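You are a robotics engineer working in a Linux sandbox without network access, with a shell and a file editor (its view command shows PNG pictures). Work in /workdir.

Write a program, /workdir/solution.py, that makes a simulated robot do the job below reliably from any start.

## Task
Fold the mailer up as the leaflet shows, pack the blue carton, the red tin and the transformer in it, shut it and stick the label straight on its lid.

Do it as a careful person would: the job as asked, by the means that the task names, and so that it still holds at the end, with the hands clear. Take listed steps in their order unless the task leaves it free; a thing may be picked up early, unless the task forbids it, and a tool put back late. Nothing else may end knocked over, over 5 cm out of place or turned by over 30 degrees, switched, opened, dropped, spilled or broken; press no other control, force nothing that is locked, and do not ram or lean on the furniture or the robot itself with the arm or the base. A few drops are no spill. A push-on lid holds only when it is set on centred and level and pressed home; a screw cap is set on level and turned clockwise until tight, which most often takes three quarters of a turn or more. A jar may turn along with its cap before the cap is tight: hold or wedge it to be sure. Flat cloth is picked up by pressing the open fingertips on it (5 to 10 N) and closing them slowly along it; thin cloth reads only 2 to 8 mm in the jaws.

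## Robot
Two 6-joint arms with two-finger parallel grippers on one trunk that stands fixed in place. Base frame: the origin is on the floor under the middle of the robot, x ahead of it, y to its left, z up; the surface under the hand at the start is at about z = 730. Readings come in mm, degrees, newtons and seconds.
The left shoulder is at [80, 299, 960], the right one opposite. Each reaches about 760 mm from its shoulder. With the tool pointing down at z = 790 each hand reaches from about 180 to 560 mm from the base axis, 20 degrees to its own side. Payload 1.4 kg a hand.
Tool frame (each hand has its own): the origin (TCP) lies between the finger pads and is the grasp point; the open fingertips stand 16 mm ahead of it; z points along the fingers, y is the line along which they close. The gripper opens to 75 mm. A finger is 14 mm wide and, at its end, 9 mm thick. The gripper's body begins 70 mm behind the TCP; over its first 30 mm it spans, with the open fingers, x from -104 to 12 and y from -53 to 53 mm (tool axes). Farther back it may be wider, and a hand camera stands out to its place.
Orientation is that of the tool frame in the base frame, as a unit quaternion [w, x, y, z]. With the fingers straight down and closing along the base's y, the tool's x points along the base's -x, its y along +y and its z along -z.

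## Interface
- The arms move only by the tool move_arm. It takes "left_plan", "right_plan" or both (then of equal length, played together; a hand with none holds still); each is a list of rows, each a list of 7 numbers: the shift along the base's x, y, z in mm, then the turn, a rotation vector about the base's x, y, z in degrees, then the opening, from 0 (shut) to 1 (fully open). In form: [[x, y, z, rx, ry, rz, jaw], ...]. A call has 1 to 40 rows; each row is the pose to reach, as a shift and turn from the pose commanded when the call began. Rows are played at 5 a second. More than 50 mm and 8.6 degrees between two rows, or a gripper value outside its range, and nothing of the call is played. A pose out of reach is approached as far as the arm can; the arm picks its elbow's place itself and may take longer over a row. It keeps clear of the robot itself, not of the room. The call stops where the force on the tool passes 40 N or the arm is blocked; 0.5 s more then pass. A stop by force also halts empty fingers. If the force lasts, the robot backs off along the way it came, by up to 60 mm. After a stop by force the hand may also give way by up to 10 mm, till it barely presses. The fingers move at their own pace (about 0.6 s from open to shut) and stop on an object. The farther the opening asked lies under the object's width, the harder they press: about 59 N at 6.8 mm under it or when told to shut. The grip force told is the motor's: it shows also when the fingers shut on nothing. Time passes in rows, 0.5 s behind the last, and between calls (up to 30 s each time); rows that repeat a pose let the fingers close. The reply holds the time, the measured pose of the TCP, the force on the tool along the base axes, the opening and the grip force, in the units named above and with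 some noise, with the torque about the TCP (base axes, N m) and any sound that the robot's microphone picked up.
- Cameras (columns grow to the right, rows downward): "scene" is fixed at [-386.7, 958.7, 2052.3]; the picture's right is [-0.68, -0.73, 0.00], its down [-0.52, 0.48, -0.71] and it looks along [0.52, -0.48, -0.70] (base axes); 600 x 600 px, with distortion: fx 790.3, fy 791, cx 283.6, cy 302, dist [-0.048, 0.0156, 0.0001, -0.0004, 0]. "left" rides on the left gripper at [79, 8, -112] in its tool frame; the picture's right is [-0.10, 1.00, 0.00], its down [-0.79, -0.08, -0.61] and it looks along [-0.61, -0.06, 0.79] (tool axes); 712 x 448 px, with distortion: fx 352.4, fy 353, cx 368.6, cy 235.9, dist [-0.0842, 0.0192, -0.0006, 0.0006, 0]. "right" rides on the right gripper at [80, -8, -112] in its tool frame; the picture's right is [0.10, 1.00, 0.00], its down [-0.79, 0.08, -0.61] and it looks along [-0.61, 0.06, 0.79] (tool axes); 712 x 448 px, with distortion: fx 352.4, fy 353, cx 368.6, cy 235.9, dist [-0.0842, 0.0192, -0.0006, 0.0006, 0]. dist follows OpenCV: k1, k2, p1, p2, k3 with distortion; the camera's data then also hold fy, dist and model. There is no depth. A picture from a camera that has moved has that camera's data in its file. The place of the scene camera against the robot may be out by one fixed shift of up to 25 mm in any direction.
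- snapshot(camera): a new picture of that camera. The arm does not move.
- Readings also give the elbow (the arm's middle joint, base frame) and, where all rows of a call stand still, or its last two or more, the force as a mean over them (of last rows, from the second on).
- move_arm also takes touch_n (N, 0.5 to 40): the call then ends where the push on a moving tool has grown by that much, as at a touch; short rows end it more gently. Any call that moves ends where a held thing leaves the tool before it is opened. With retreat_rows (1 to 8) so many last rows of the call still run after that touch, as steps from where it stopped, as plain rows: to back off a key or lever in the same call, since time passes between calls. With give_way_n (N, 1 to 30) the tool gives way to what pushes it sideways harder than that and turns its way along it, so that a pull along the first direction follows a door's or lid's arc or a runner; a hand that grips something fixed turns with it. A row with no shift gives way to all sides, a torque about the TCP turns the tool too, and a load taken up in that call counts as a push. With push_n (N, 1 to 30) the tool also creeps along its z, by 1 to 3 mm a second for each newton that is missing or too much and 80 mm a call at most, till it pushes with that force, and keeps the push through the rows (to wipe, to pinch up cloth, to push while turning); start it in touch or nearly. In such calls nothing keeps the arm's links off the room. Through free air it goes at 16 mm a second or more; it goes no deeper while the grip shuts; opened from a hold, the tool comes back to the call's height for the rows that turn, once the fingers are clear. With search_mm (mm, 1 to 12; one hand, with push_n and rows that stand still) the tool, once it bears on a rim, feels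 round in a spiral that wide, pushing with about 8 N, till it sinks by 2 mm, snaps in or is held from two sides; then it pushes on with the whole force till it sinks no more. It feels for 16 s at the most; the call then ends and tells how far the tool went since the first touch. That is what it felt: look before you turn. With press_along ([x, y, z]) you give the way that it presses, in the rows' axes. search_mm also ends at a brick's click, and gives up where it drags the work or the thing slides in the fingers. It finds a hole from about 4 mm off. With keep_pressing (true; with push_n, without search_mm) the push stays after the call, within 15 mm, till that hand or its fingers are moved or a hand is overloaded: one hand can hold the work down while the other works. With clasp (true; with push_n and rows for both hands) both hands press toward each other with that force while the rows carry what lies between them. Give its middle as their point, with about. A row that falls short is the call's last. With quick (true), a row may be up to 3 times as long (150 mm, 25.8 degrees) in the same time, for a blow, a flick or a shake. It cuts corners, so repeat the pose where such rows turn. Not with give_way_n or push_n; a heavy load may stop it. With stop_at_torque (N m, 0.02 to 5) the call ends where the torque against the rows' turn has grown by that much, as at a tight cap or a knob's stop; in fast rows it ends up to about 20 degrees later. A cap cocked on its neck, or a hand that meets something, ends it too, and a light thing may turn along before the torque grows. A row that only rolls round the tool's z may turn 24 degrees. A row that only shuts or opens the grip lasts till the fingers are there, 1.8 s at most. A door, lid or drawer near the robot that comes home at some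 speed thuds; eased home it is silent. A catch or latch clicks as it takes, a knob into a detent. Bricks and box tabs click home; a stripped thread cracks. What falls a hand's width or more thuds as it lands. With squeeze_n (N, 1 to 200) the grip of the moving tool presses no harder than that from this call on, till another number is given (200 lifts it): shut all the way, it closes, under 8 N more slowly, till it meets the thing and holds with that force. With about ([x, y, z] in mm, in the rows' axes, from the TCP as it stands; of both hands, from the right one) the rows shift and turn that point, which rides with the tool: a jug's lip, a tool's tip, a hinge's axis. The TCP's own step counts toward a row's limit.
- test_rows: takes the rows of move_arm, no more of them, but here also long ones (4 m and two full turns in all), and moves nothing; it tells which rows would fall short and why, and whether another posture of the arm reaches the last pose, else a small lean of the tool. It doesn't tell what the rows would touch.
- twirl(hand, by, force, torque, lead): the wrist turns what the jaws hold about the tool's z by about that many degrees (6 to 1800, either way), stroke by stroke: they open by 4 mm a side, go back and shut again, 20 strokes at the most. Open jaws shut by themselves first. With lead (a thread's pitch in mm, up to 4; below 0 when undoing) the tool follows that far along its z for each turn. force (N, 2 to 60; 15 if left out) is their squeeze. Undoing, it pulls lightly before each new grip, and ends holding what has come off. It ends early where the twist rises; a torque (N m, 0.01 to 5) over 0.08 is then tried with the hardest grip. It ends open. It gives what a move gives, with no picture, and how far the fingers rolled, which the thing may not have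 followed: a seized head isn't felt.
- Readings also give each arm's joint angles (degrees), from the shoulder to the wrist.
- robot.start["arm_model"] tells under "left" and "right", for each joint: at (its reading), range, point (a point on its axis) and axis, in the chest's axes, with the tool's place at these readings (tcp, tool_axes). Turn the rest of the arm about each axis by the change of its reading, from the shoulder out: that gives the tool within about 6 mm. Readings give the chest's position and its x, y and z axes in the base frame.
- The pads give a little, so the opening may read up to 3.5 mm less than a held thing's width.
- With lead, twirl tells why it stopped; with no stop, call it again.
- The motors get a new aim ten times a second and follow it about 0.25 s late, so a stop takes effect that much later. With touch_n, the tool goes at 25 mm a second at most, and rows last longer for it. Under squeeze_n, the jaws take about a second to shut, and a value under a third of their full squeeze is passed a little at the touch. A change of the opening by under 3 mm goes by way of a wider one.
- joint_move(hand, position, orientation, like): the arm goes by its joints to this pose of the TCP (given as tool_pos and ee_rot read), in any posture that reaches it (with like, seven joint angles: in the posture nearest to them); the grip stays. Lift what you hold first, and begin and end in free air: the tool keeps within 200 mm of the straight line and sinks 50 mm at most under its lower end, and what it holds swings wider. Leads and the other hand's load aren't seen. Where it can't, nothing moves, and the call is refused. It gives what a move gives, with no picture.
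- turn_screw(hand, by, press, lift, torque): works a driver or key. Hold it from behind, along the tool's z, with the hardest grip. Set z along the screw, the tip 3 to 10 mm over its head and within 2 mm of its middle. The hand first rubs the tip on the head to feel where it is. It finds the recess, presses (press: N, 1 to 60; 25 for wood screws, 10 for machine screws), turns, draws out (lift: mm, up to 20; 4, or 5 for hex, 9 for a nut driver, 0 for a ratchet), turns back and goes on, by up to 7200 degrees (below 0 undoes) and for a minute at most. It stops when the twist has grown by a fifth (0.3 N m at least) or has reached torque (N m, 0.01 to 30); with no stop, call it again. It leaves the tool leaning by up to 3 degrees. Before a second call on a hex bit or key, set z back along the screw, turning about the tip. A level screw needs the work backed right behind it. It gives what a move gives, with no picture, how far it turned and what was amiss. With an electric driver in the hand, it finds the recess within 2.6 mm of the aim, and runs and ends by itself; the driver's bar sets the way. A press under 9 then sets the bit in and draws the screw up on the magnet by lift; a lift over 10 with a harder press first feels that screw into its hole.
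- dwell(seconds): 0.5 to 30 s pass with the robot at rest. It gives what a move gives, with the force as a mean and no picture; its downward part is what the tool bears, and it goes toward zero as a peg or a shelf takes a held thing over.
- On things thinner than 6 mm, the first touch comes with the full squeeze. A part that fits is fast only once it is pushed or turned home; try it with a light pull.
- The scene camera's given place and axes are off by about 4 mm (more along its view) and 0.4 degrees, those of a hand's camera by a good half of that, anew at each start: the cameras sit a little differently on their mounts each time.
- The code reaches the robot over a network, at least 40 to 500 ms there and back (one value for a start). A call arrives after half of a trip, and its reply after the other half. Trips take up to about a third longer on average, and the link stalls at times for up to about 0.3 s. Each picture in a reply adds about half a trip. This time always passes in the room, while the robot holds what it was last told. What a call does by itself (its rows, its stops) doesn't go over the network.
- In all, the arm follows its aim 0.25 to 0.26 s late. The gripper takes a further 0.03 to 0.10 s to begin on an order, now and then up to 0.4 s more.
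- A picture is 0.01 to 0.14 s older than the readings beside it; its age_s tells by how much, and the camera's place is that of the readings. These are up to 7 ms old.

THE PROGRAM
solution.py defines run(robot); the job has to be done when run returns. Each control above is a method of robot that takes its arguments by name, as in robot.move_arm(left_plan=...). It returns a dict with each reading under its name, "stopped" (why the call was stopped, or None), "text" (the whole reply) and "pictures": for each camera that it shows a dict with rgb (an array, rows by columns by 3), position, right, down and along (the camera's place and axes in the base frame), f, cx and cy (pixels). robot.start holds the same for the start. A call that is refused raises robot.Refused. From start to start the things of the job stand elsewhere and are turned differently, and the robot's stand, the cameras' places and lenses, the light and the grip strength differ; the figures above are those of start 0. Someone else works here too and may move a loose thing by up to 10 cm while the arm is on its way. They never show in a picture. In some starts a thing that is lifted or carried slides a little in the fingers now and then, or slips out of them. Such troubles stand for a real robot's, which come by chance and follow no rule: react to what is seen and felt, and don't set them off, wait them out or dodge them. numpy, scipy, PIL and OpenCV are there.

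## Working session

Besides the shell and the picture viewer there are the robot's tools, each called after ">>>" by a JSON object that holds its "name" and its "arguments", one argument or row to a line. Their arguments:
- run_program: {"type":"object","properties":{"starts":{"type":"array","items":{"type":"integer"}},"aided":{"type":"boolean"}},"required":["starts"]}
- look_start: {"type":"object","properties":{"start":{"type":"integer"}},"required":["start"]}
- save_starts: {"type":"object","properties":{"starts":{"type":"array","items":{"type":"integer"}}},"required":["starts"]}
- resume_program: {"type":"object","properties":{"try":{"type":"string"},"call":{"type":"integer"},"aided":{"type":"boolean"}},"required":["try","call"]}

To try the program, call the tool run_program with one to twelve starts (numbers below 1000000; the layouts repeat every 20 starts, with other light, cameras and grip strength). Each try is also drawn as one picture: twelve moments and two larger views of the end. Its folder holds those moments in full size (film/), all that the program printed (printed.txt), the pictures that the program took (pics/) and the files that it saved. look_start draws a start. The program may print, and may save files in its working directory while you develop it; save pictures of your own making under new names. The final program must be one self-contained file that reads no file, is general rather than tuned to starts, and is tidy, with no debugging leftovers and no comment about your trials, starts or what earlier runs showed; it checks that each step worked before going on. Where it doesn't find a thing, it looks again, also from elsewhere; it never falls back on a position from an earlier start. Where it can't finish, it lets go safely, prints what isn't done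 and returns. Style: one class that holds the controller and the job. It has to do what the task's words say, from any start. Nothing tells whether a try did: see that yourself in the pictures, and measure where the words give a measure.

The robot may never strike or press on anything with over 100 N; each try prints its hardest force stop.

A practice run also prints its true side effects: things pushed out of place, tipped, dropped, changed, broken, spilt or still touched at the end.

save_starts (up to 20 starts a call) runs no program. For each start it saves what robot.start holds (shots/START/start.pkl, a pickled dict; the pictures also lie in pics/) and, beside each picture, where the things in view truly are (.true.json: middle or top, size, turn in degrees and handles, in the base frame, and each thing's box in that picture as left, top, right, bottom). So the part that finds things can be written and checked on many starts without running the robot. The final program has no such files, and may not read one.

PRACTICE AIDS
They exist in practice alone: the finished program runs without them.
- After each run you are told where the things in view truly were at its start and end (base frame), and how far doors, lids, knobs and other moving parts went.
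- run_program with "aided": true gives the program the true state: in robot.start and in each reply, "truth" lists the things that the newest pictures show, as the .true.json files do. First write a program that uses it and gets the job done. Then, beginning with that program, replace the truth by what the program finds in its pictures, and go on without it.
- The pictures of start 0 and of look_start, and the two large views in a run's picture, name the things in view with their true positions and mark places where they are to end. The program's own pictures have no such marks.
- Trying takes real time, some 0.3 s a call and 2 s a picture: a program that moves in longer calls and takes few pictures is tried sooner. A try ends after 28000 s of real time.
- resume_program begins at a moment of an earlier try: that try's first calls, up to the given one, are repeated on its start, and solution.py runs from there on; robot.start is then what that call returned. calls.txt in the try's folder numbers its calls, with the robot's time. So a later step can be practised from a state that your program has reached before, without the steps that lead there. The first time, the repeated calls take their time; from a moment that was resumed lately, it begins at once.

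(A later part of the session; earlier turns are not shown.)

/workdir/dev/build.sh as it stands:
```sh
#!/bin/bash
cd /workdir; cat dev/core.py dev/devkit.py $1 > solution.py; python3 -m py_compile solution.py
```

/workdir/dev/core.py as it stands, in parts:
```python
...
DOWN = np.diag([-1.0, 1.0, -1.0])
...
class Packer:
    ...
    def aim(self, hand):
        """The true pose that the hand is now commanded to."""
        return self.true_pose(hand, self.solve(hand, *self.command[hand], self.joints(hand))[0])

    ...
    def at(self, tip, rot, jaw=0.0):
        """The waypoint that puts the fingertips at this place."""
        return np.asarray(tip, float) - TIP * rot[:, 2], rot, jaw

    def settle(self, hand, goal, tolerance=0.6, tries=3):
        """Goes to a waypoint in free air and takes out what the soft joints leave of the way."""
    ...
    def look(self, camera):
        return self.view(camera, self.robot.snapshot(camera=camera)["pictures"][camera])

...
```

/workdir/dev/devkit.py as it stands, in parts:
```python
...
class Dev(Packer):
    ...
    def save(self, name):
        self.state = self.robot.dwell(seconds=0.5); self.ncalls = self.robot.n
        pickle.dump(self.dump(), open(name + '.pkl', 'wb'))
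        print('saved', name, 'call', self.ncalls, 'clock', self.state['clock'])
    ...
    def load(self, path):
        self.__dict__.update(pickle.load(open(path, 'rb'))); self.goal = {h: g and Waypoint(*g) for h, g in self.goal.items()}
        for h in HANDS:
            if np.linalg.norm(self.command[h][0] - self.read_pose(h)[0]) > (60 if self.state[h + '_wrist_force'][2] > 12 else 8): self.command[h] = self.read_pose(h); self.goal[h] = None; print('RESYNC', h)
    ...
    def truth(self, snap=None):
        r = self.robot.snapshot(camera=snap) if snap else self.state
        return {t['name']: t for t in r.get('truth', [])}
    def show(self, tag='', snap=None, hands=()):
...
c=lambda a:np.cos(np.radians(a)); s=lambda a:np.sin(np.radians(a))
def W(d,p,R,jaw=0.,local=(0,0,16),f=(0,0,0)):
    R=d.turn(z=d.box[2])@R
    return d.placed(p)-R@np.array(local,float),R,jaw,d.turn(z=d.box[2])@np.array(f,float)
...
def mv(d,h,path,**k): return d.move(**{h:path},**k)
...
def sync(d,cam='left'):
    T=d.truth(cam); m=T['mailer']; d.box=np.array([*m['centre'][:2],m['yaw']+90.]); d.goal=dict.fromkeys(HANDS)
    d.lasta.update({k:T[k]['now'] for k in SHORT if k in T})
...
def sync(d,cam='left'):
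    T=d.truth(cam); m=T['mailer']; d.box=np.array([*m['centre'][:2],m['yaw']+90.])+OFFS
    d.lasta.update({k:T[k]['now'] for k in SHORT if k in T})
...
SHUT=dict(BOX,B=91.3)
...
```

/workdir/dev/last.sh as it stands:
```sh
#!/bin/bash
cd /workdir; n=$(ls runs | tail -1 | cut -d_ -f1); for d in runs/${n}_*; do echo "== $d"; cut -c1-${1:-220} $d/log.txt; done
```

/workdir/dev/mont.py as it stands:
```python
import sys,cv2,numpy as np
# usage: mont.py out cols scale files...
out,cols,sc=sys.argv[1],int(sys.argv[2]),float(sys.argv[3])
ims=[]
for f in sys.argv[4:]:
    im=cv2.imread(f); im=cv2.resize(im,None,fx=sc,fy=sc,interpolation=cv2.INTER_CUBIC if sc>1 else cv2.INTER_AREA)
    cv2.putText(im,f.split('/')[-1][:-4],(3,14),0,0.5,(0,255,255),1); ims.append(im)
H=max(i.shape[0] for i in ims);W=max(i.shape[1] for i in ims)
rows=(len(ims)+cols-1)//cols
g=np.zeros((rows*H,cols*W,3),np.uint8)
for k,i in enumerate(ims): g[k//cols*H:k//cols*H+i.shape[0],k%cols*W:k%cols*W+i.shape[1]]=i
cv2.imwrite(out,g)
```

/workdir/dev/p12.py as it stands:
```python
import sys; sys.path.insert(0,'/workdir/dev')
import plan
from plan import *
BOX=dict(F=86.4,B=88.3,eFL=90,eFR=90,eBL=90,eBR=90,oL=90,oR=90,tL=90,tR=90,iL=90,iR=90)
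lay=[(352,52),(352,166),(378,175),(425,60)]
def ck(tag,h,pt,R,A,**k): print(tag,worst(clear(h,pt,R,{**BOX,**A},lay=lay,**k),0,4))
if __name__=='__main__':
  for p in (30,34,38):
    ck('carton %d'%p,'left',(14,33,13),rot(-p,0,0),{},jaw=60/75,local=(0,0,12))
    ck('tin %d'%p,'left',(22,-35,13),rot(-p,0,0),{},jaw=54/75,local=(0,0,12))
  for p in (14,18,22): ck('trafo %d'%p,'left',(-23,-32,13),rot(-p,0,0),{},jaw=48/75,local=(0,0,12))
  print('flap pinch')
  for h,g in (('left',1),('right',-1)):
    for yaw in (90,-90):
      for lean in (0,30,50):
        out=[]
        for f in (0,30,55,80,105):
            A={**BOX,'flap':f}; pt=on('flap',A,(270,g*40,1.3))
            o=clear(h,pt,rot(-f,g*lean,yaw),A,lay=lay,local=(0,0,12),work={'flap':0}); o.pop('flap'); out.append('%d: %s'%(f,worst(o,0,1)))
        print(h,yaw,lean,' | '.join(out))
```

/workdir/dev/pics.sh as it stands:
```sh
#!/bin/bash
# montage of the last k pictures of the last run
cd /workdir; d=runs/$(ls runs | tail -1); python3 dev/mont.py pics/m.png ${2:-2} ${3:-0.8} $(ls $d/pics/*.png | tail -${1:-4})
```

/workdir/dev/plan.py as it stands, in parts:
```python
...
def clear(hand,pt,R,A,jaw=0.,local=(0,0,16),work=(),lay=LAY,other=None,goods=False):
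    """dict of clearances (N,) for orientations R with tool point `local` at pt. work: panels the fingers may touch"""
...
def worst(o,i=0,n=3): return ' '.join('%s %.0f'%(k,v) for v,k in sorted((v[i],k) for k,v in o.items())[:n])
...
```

View /workdir/pics/m.png

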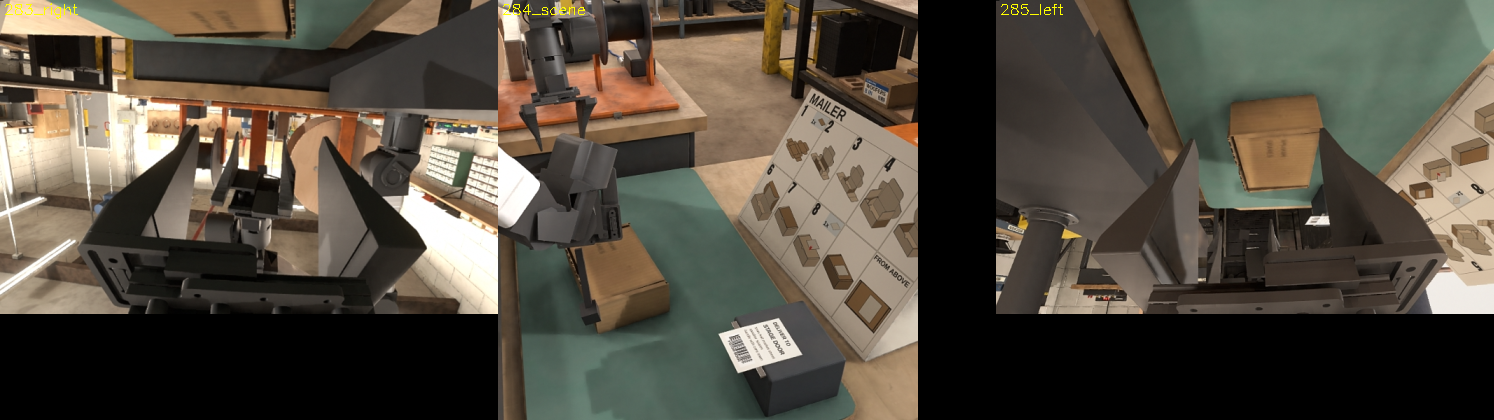

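```bash
cd /workdir
python3 - <<'EOF'
import json
for t in json.load(open('/workdir/shots/9/pics/000_scene.true.json'))['things']:
    if 'label' in t['name'] or 'inside' in t['name'] or t['name'] in('mailer','mailer lid'): print(t)
EOF
cd dev; cat > p18.py <<'EOF'
from p12 import *
LAY0=[(316,52),(322,166),(378,175),(425,60)]
SH={**BOX,'lid':90,'flap':90,'wL':90,'wR':90}
def two(R,tag):
    a=clear('right',(133,-275,75),R,SH,lay=LAY0,jaw=.3,local=(0,0,10)); a.pop('feeder')
    b=clear('right',(-35,-18,74),R,SH,lay=lay,local=(0,0,10)); l=b.pop('lid')
    print(tag,'pick',worst(a,0,2),'| place',worst(b,0,2),'lid %.0f'%l[0])
for az in (0,30,60,90):
  for tilt in (15,30,45,60):
    for up in (1,-1):
        z=np.array([c(az)*c(tilt),s(az)*c(tilt),-s(tilt)]); x=up*np.array([-s(az),c(az),0]); R=np.array([x,np.cross(z,x),z]).T
        two(R,'az%d tilt%d cam%+d'%(az,tilt,up))
EOF
python3 p18.py
```

```text
{'name': 'mailer', 'centre': [324.0, 65.0, 742.0], 'size': [186.0, 118.0, 3.0], 'yaw': -90.0, 'tilt': 0, 'foot_top_z': [741.0, 744.0], 'box': [92, 352, 216, 470]}
{'name': 'mailer inside', 'top': [328.0, 65.0, 744.0], 'size': [142.0, 91.0], 'yaw': -90.0}
{'name': 'label', 'centre': [492.0, -210.0, 816.0], 'size': [70.0, 90.0, 0.0], 'yaw': -90.0, 'tilt': 0, 'foot_top_z': [815.0, 817.0], 'box': [314, 454, 435, 533]}
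az0 tilt15 cam+1 pick joint -29 shelf 13 | place shelf -41 joint -33 lid 10
az0 tilt15 cam-1 pick joint -12 shelf 18 | place shelf -41 flap 12 lid 10
az0 tilt30 cam+1 pick joint 17 shelf 65 | place joint -52 shelf -4 lid 14
az0 tilt30 cam-1 pick joint 35 board 70 | place shelf -4 flap 16 lid 14
az0 tilt45 cam+1 pick joint 10 boardf 76 | place joint -56 flap 18 lid 16
az0 tilt45 cam-1 pick joint 49 boardf 76 | place flap 18 F 26 lid 16
az0 tilt60 cam+1 pick joint 8 boardf 81 | place joint -54 flap 19 lid 16
az0 tilt60 cam-1 pick joint 65 B 79 | place joint -3 flap 19 lid 16
az30 tilt15 cam+1 pick joint -4 board 45 | place shelf -22 joint -13 lid 10
az30 tilt15 cam-1 pick joint -26 shelf 14 | place shelf -41 flap 11 lid 10
az30 tilt30 cam+1 pick joint 41 board 70 | place shelf -4 joint 12 lid 14
az30 tilt30 cam-1 pick joint 25 shelf 66 | place shelf -6 flap 14 lid 14
az30 tilt45 cam+1 pick joint 55 boardf 76 | place joint 4 flap 18 lid 16
az30 tilt45 cam-1 pick joint 20 boardf 76 | place shelf 8 flap 16 lid 16
az30 tilt60 cam+1 pick joint 58 boardf 81 | place joint 1 flap 18 lid 16
az30 tilt60 cam-1 pick joint 17 boardf 81 | place flap 17 shelf 21 lid 16
az60 tilt15 cam+1 pick joint 29 board 45 | place joint -8 shelf -4 lid 10
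az60 tilt15 cam-1 pick joint -12 board 45 | place shelf -24 joint -17 lid 10
az60 tilt30 cam+1 pick joint 49 board 70 | place shelf 5 F 10 lid 14
az60 tilt30 cam-1 pick joint -32 board 70 | place shelf 8 oR 11 lid 14
az60 tilt45 cam+1 pick joint 69 boardf 76 | place flap 18 F 27 lid 16
az60 tilt45 cam-1 pick joint -37 boardf 76 | place shelf 11 flap 15 lid 16
az60 tilt60 cam+1 pick joint 49 boardf 81 | place flap 18 F 27 lid 16
az60 tilt60 cam-1 pick joint -36 boardf 81 | place flap 17 shelf 19 lid 16
az90 tilt15 cam+1 pick joint -32 board 40 | place B 5 oR 6 lid 10
az90 tilt15 cam-1 pick joint -73 board 34 | place oR 6 F 6 lid 10
az90 tilt30 cam+1 pick joint -32 board 70 | place B 11 tR 18 lid 14
az90 tilt30 cam-1 pick joint -74 board 70 | place joint -14 F 12 lid 14
az90 tilt45 cam+1 pick joint -32 boardf 76 | place flap 18 F 27 lid 16
az90 tilt45 cam-1 pick joint -82 boardf 76 | place joint -22 flap 16 lid 16
az90 tilt60 cam+1 pick joint -32 boardf 81 | place flap 18 F 28 lid 16
az90 tilt60 cam-1 pick joint -92 boardf 81 | place joint -24 flap 18 lid 16
```

```bash
cd /workdir; python3 - <<'EOF'
from PIL import Image
im=Image.open('runs/085_start9/pics/284_scene.png'); im.crop((270,390,540,600)).resize((1080,840),Image.LANCZOS).save('pics/z.png')
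EOF
```

```text
(no output)
```

View /workdir/pics/z.png

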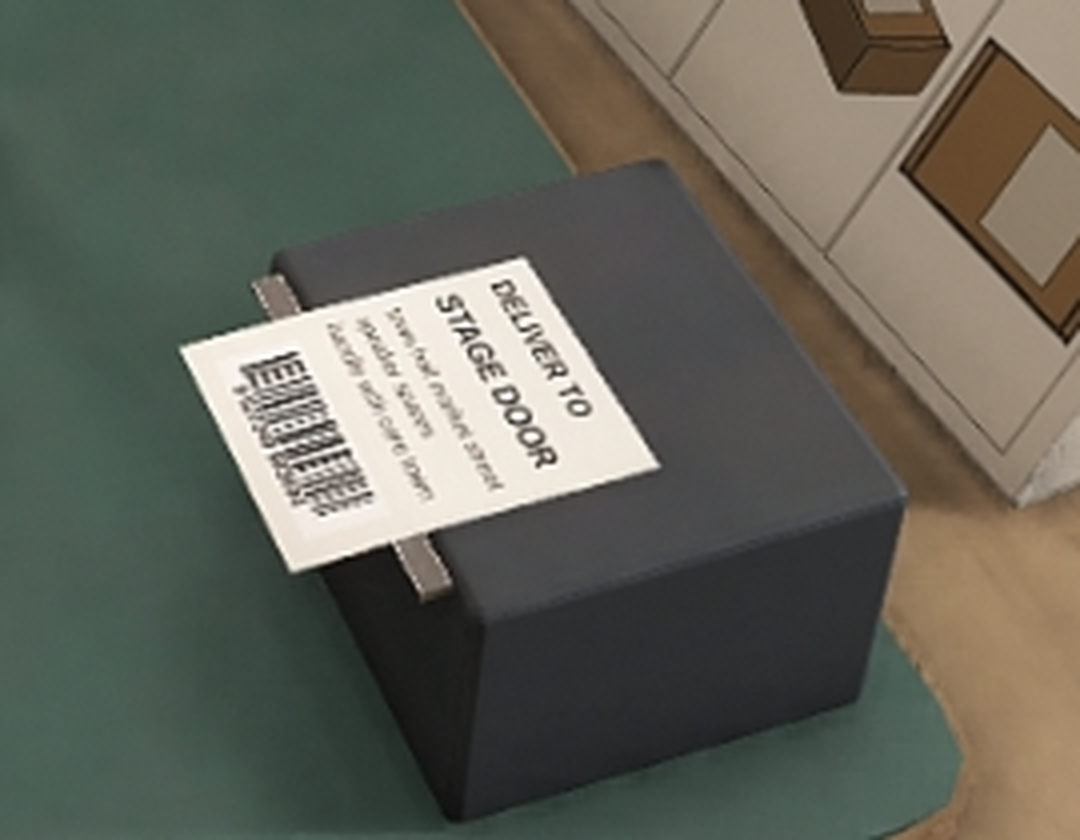

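```bash
cd /workdir; cat >> dev/devkit.py <<'EOF'
def labR(tilt,az=0,up=-1):
    z=np.array([c(az)*c(tilt),s(az)*c(tilt),-s(tilt)]); x=up*np.array([-s(az),c(az),0]); return np.array([x,np.cross(z,x),z]).T
def lab(d,tag,cam=None):
    T=d.truth(cam); t=T.get('label'); print('  ',tag,'#%d'%d.robot.n,{k:v for k,v in t.items() if k not in('name','box')} if t else None,'w%.1f g%.0f'%(d.state['right_width'],d.state['right_grasp_force']),d.state['right_wrist_force'])
EOF
cat > dev/e25.py <<'EOF'
def main(robot):
    d = Dev(robot,'/workdir/runs/085_start9/shut.pkl'); sync(d,'left'); print(d.box); h='right'
    e=np.array([492-45+5.6,-210-.7,816]); R=labR(30)
    P=lambda dx,dz,J,R=R:d.at(e+[dx,0,dz],R,J)
    p0=d.aim(h)
    mv(d,h,[(p0[0]+[0,-100,40],p0[1],.4),(np.array([400,-200,930.]),DOWN,.4)]); d.look(h)
    mv(d,h,[P(-40,90,.4),P(-30,20,.4)],hold=1); lab(d,'before',h)
    d.settle(h,P(11,0,.4)); lab(d,'straddle',h); d.show('',hands=[h])
    mv(d,h,[P(11,0,.2),P(11,0,0)],hold=4); lab(d,'pinched',h); d.save('pinched')
    mv(d,h,[P(9,10,0),P(4,25,0)],step=6,hold=1); lab(d,'up25',h)
    mv(d,h,[P(-5,50,0),P(-20,80,0)],step=8,hold=1); lab(d,'up80',h); d.look('scene')
    mv(d,h,[W(d,[-32,-18,150],labR(40),0)],hold=2); lab(d,'over',h); d.look('scene'); d.look('left'); d.save('over')
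EOF
dev/build.sh dev/e25.py
```

```text
(no output)
```

>>> {"name": "resume_program", "arguments": {
  "try": "085_start9",
  "call": 235,
  "aided": true
}}

```text
start 9: the program ran to its end; ended at 561 s after 23 calls; force stops 0; side effects: spares label is still touched; picture: runs/086_start9/film.png
truly, at the start (base frame, mm): mailer middle [324.0, 65.0, 742.0], turned -90.0 degrees; blue carton middle [545.0, 303.0, 752.0], turned 91.0 degrees; mailer inside top [328.0, 65.0, 744.0], turned -90.0 degrees; red tin middle [370.0, 329.0, 751.0], turned -144.0 degrees; transformer middle [545.0, 369.0, 752.0], turned 177.0 degrees; label middle [492.0, -210.0, 816.0], turned -90.0 degrees; mailer right front ear middle [237.0, -51.0, 742.0], turned to -0.0 degrees (shut 90.0, open 0.0); mailer right outer wall middle [324.0, -58.0, 742.0], turned to 0.0 degrees (shut 90.0, open 0.0); mailer right wall top middle [324.0, -90.0, 742.0], turned to -0.0 degrees (shut 90.0, open 0.0); mailer right inner wall middle [324.0, -122.0, 742.0], turned to -0.0 degrees (shut 90.0, open 0.0); mailer left inner wall middle [324.0, 252.0, 742.0], turned to -0.0 degrees (shut 90.0, open 0.0); mailer front wall middle [236.0, 65.0, 742.0], turned to 0.0 degrees (shut 90.0, open 0.0); mailer left wall top middle [324.0, 220.0, 742.0], turned to -0.0 degrees (shut 90.0, open 0.0); mailer right back ear middle [411.0, -51.0, 742.0], turned to 0.0 degrees (shut 90.0, open 0.0); mailer left outer wall middle [324.0, 187.0, 742.0], turned to 0.0 degrees (shut 90.0, open 0.0); packing board middle [394.0, 65.0, 735.0], turned -90.0 degrees
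truly, at the end (base frame, mm): mailer middle [343.0, 49.0, 742.0], turned -84.0 degrees; label middle [330.0, 27.0, 866.0], turned -84.0 degrees; mailer lid middle [343.0, 49.0, 798.0], turned to 90.8 degrees (shut 90.0, open 0.0); mailer right wall top middle [353.0, -41.0, 801.0], turned to 87.4 degrees (shut 90.0, open 0.0); mailer tuck flap middle [286.0, 42.0, 771.0], turned to 88.6 degrees (shut 90.0, open 0.0); mailer front wall middle [281.0, 42.0, 771.0], turned to 84.1 degrees (shut 90.0, open 0.0); mailer right front ear middle [317.0, -45.0, 773.0], turned to 89.5 degrees (shut 90.0, open 0.0); mailer right lid wing middle [352.0, -33.0, 777.0], turned to 88.9 degrees (shut 90.0, open 0.0); mailer right inner wall middle [352.0, -37.0, 772.0], turned to 91.9 degrees (shut 90.0, open 0.0); mailer right outer wall middle [353.0, -44.0, 772.0], turned to 89.5 degrees (shut 90.0, open 0.0); mailer left wall top middle [332.0, 138.0, 801.0], turned to 79.9 degrees (shut 90.0, open 0.0); mailer back wall middle [400.0, 55.0, 772.0], turned to 91.3 degrees (shut 90.0, open 0.0); mailer left front ear middle [297.0, 134.0, 773.0], turned to 89.5 degrees (shut 90.0, open 0.0); mailer left inner wall middle [333.0, 135.0, 773.0], turned to 99.3 degrees (shut 90.0, open 0.0); mailer left outer wall middle [332.0, 142.0, 772.0], turned to 89.6 degrees (shut 90.0, open 0.0); packing board middle [394.0, 65.0, 735.0], turned -90.0 degrees
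truly, parts that move: mailer right front ear turns from 90 (shut) to 0 (open) degrees: -0 at the start, -0 to 89.5 on the way, 89.5 at the end; mailer right outer wall turns from 90 (shut) to 0 (open) degrees: 0 at the start, 0 to 89.5 on the way, 89.5 at the end; mailer right wall top turns from 90 (shut) to 0 (open) degrees: -0 at the start, -0 to 87.6 on the way, 87.4 at the end; mailer right inner wall turns from 90 (shut) to 0 (open) degrees: -0 at the start, -0 to 91.9 on the way, 91.9 at the end; mailer left inner wall turns from 90 (shut) to 0 (open) degrees: -0 at the start, -0 to 99.3 on the way, 99.3 at the end; mailer front wall turns from 90 (shut) to 0 (open) degrees: 0 at the start, 0 to 86.4 on the way, 84.1 at the end; mailer left wall top turns from 90 (shut) to 0 (open) degrees: -0 at the start, -0 to 79.9 on the way, 79.9 at the end; mailer right back ear turns from 90 (shut) to 0 (open) degrees: 0 at the start, 0 to 0 on the way, 0 at the end
```

```bash
cd /workdir; dev/last.sh 250; dev/pics.sh 10 4 0.62
```

```text
== runs/086_start9
[348.6  48.3   6. ]
   before #240 {'centre': [492.0, -210.0, 816.0], 'size': [70.0, 90.0, 0.0], 'yaw': -90.0, 'tilt': 0, 'foot_top_z': [815.0, 817.0]} w30.3 g0 [-0.3, 0.7, 0.4]
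   straddle #245 {'centre': [492.0, -210.0, 816.0], 'size': [70.0, 90.0, 0.0], 'yaw': -90.0, 'tilt': 0, 'foot_top_z': [815.0, 817.0]} w30.3 g0 [0.6, 0.2, -1.6]
 #245 M(343,49,742) y6 t0  r err[4.9 1.1 3.7] F[ 0.6  0.2 -1.6]
   pinched #247 {'centre': [494.0, -210.0, 823.0], 'size': [70.0, 90.0, 0.0], 'yaw': -90.0, 'tilt': 1, 'foot_top_z': [816.0, 831.0]} w0.0 g55 [1.6, 0.9, 3.1]
saved pinched call 248 clock 551.5
   up25 #250 {'centre': [482.0, -212.0, 832.0], 'size': [70.0, 90.0, 0.0], 'yaw': -90.0, 'tilt': 20, 'foot_top_z': [816.0, 848.0]} w0.0 g55 [1.8, 0.7, -1.7]
   up80 #252 {'centre': [453.0, -211.0, 877.0], 'size': [70.0, 90.0, 0.0], 'yaw': -90.0, 'tilt': 37, 'foot_top_z': [850.0, 903.0]} w0.0 g55 [1.4, 1.5, -0.9]
   over #255 {'centre': [330.0, 27.0, 866.0], 'size': [70.0, 90.0, 0.0], 'yaw': -84.0, 'tilt': 46, 'foot_top_z': [834.0, 898.0]} w0.0 g55 [-0.5, -3.1, 0.2]
saved over call 258 clock 561.1
real 53 s
```

View /workdir/pics/m.png

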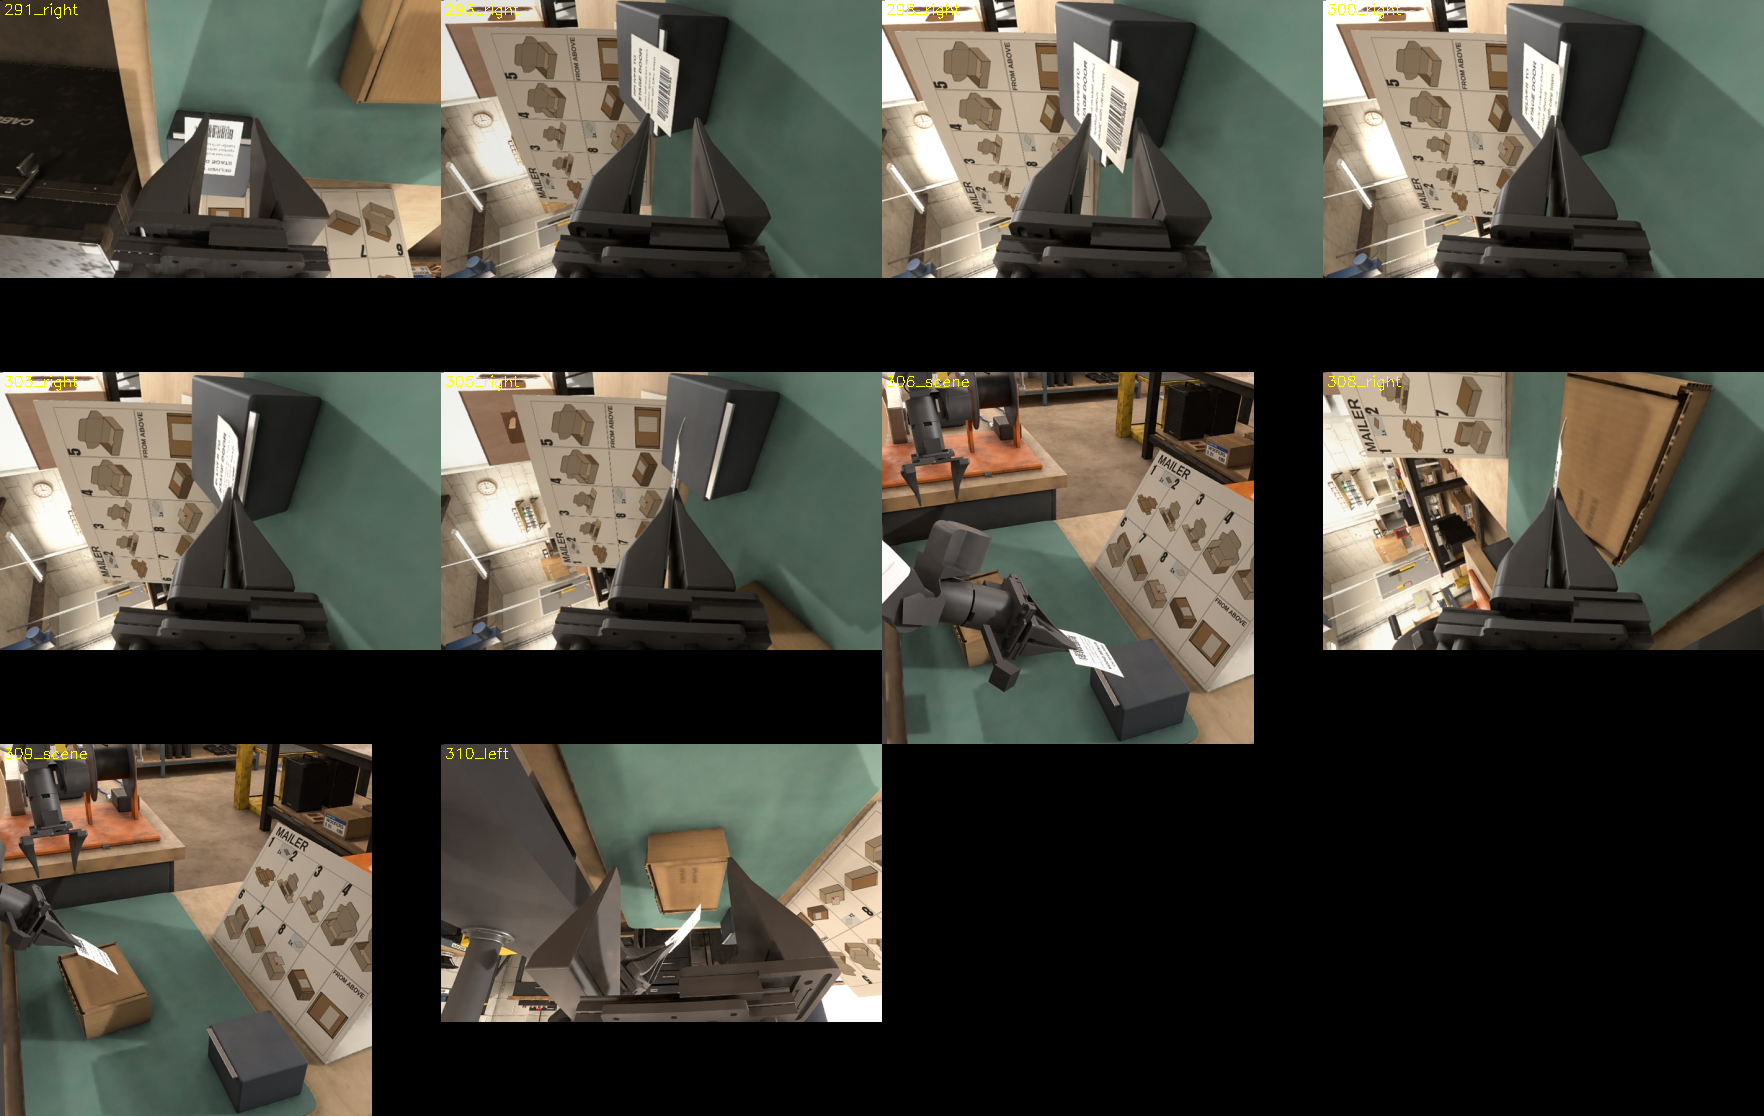

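```bash
cd /workdir; ls; ls dev; wc -l dev/*.py
```

```text
__pycache__
dev
pics
runs
shots
solution.py
start0
__pycache__
base.py
build.sh
core.py
devkit.py
e1.py
e10.py
e11.py
e12.py
e13.py
e14.py
e15.py
e16.py
e17.py
e18.py
e19.py
e2.py
e20.py
e21.py
e22.py
e23.py
e24.py
e25.py
e3.py
e4.py
e5.py
e6.py
e7.py
e8.py
e9.py
geo.py
kin.py
last.sh
mont.py
off.py
offl.py
p1.py
p10.py
p11.py
p12.py
p13.py
p14.py
p15.py
p16.py
p17.py
p18.py
p2.py
p3.py
p4.py
p5.py
p6.py
p7.py
p8.py
p9.py
pics.sh
plan.py
tri.py
vis.py
    32 dev/base.py
   460 dev/core.py
   877 dev/devkit.py
    18 dev/e1.py
    31 dev/e10.py
    18 dev/e11.py
    15 dev/e12.py
    18 dev/e13.py
    23 dev/e14.py
    20 dev/e15.py
    24 dev/e16.py
    13 dev/e17.py
     6 dev/e18.py
     7 dev/e19.py
    22 dev/e2.py
    14 dev/e20.py
     3 dev/e21.py
     9 dev/e22.py
     4 dev/e23.py
     3 dev/e24.py
    12 dev/e25.py
    19 dev/e3.py
    21 dev/e4.py
    20 dev/e5.py
    27 dev/e6.py
    23 dev/e7.py
    26 dev/e8.py
    29 dev/e9.py
    60 dev/geo.py
    34 dev/kin.py
    12 dev/mont.py
     6 dev/off.py
     5 dev/offl.py
    18 dev/p1.py
    12 dev/p10.py
     9 dev/p11.py
    20 dev/p12.py
    38 dev/p13.py
    16 dev/p14.py
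    17 dev/p15.py
    16 dev/p16.py
    18 dev/p17.py
    12 dev/p18.py
    11 dev/p2.py
    11 dev/p3.py
    10 dev/p4.py
     8 dev/p5.py
     7 dev/p6.py
    15 dev/p7.py
     9 dev/p8.py
    14 dev/p9.py
   217 dev/plan.py
    28 dev/tri.py
    69 dev/vis.py
  2486 total
```

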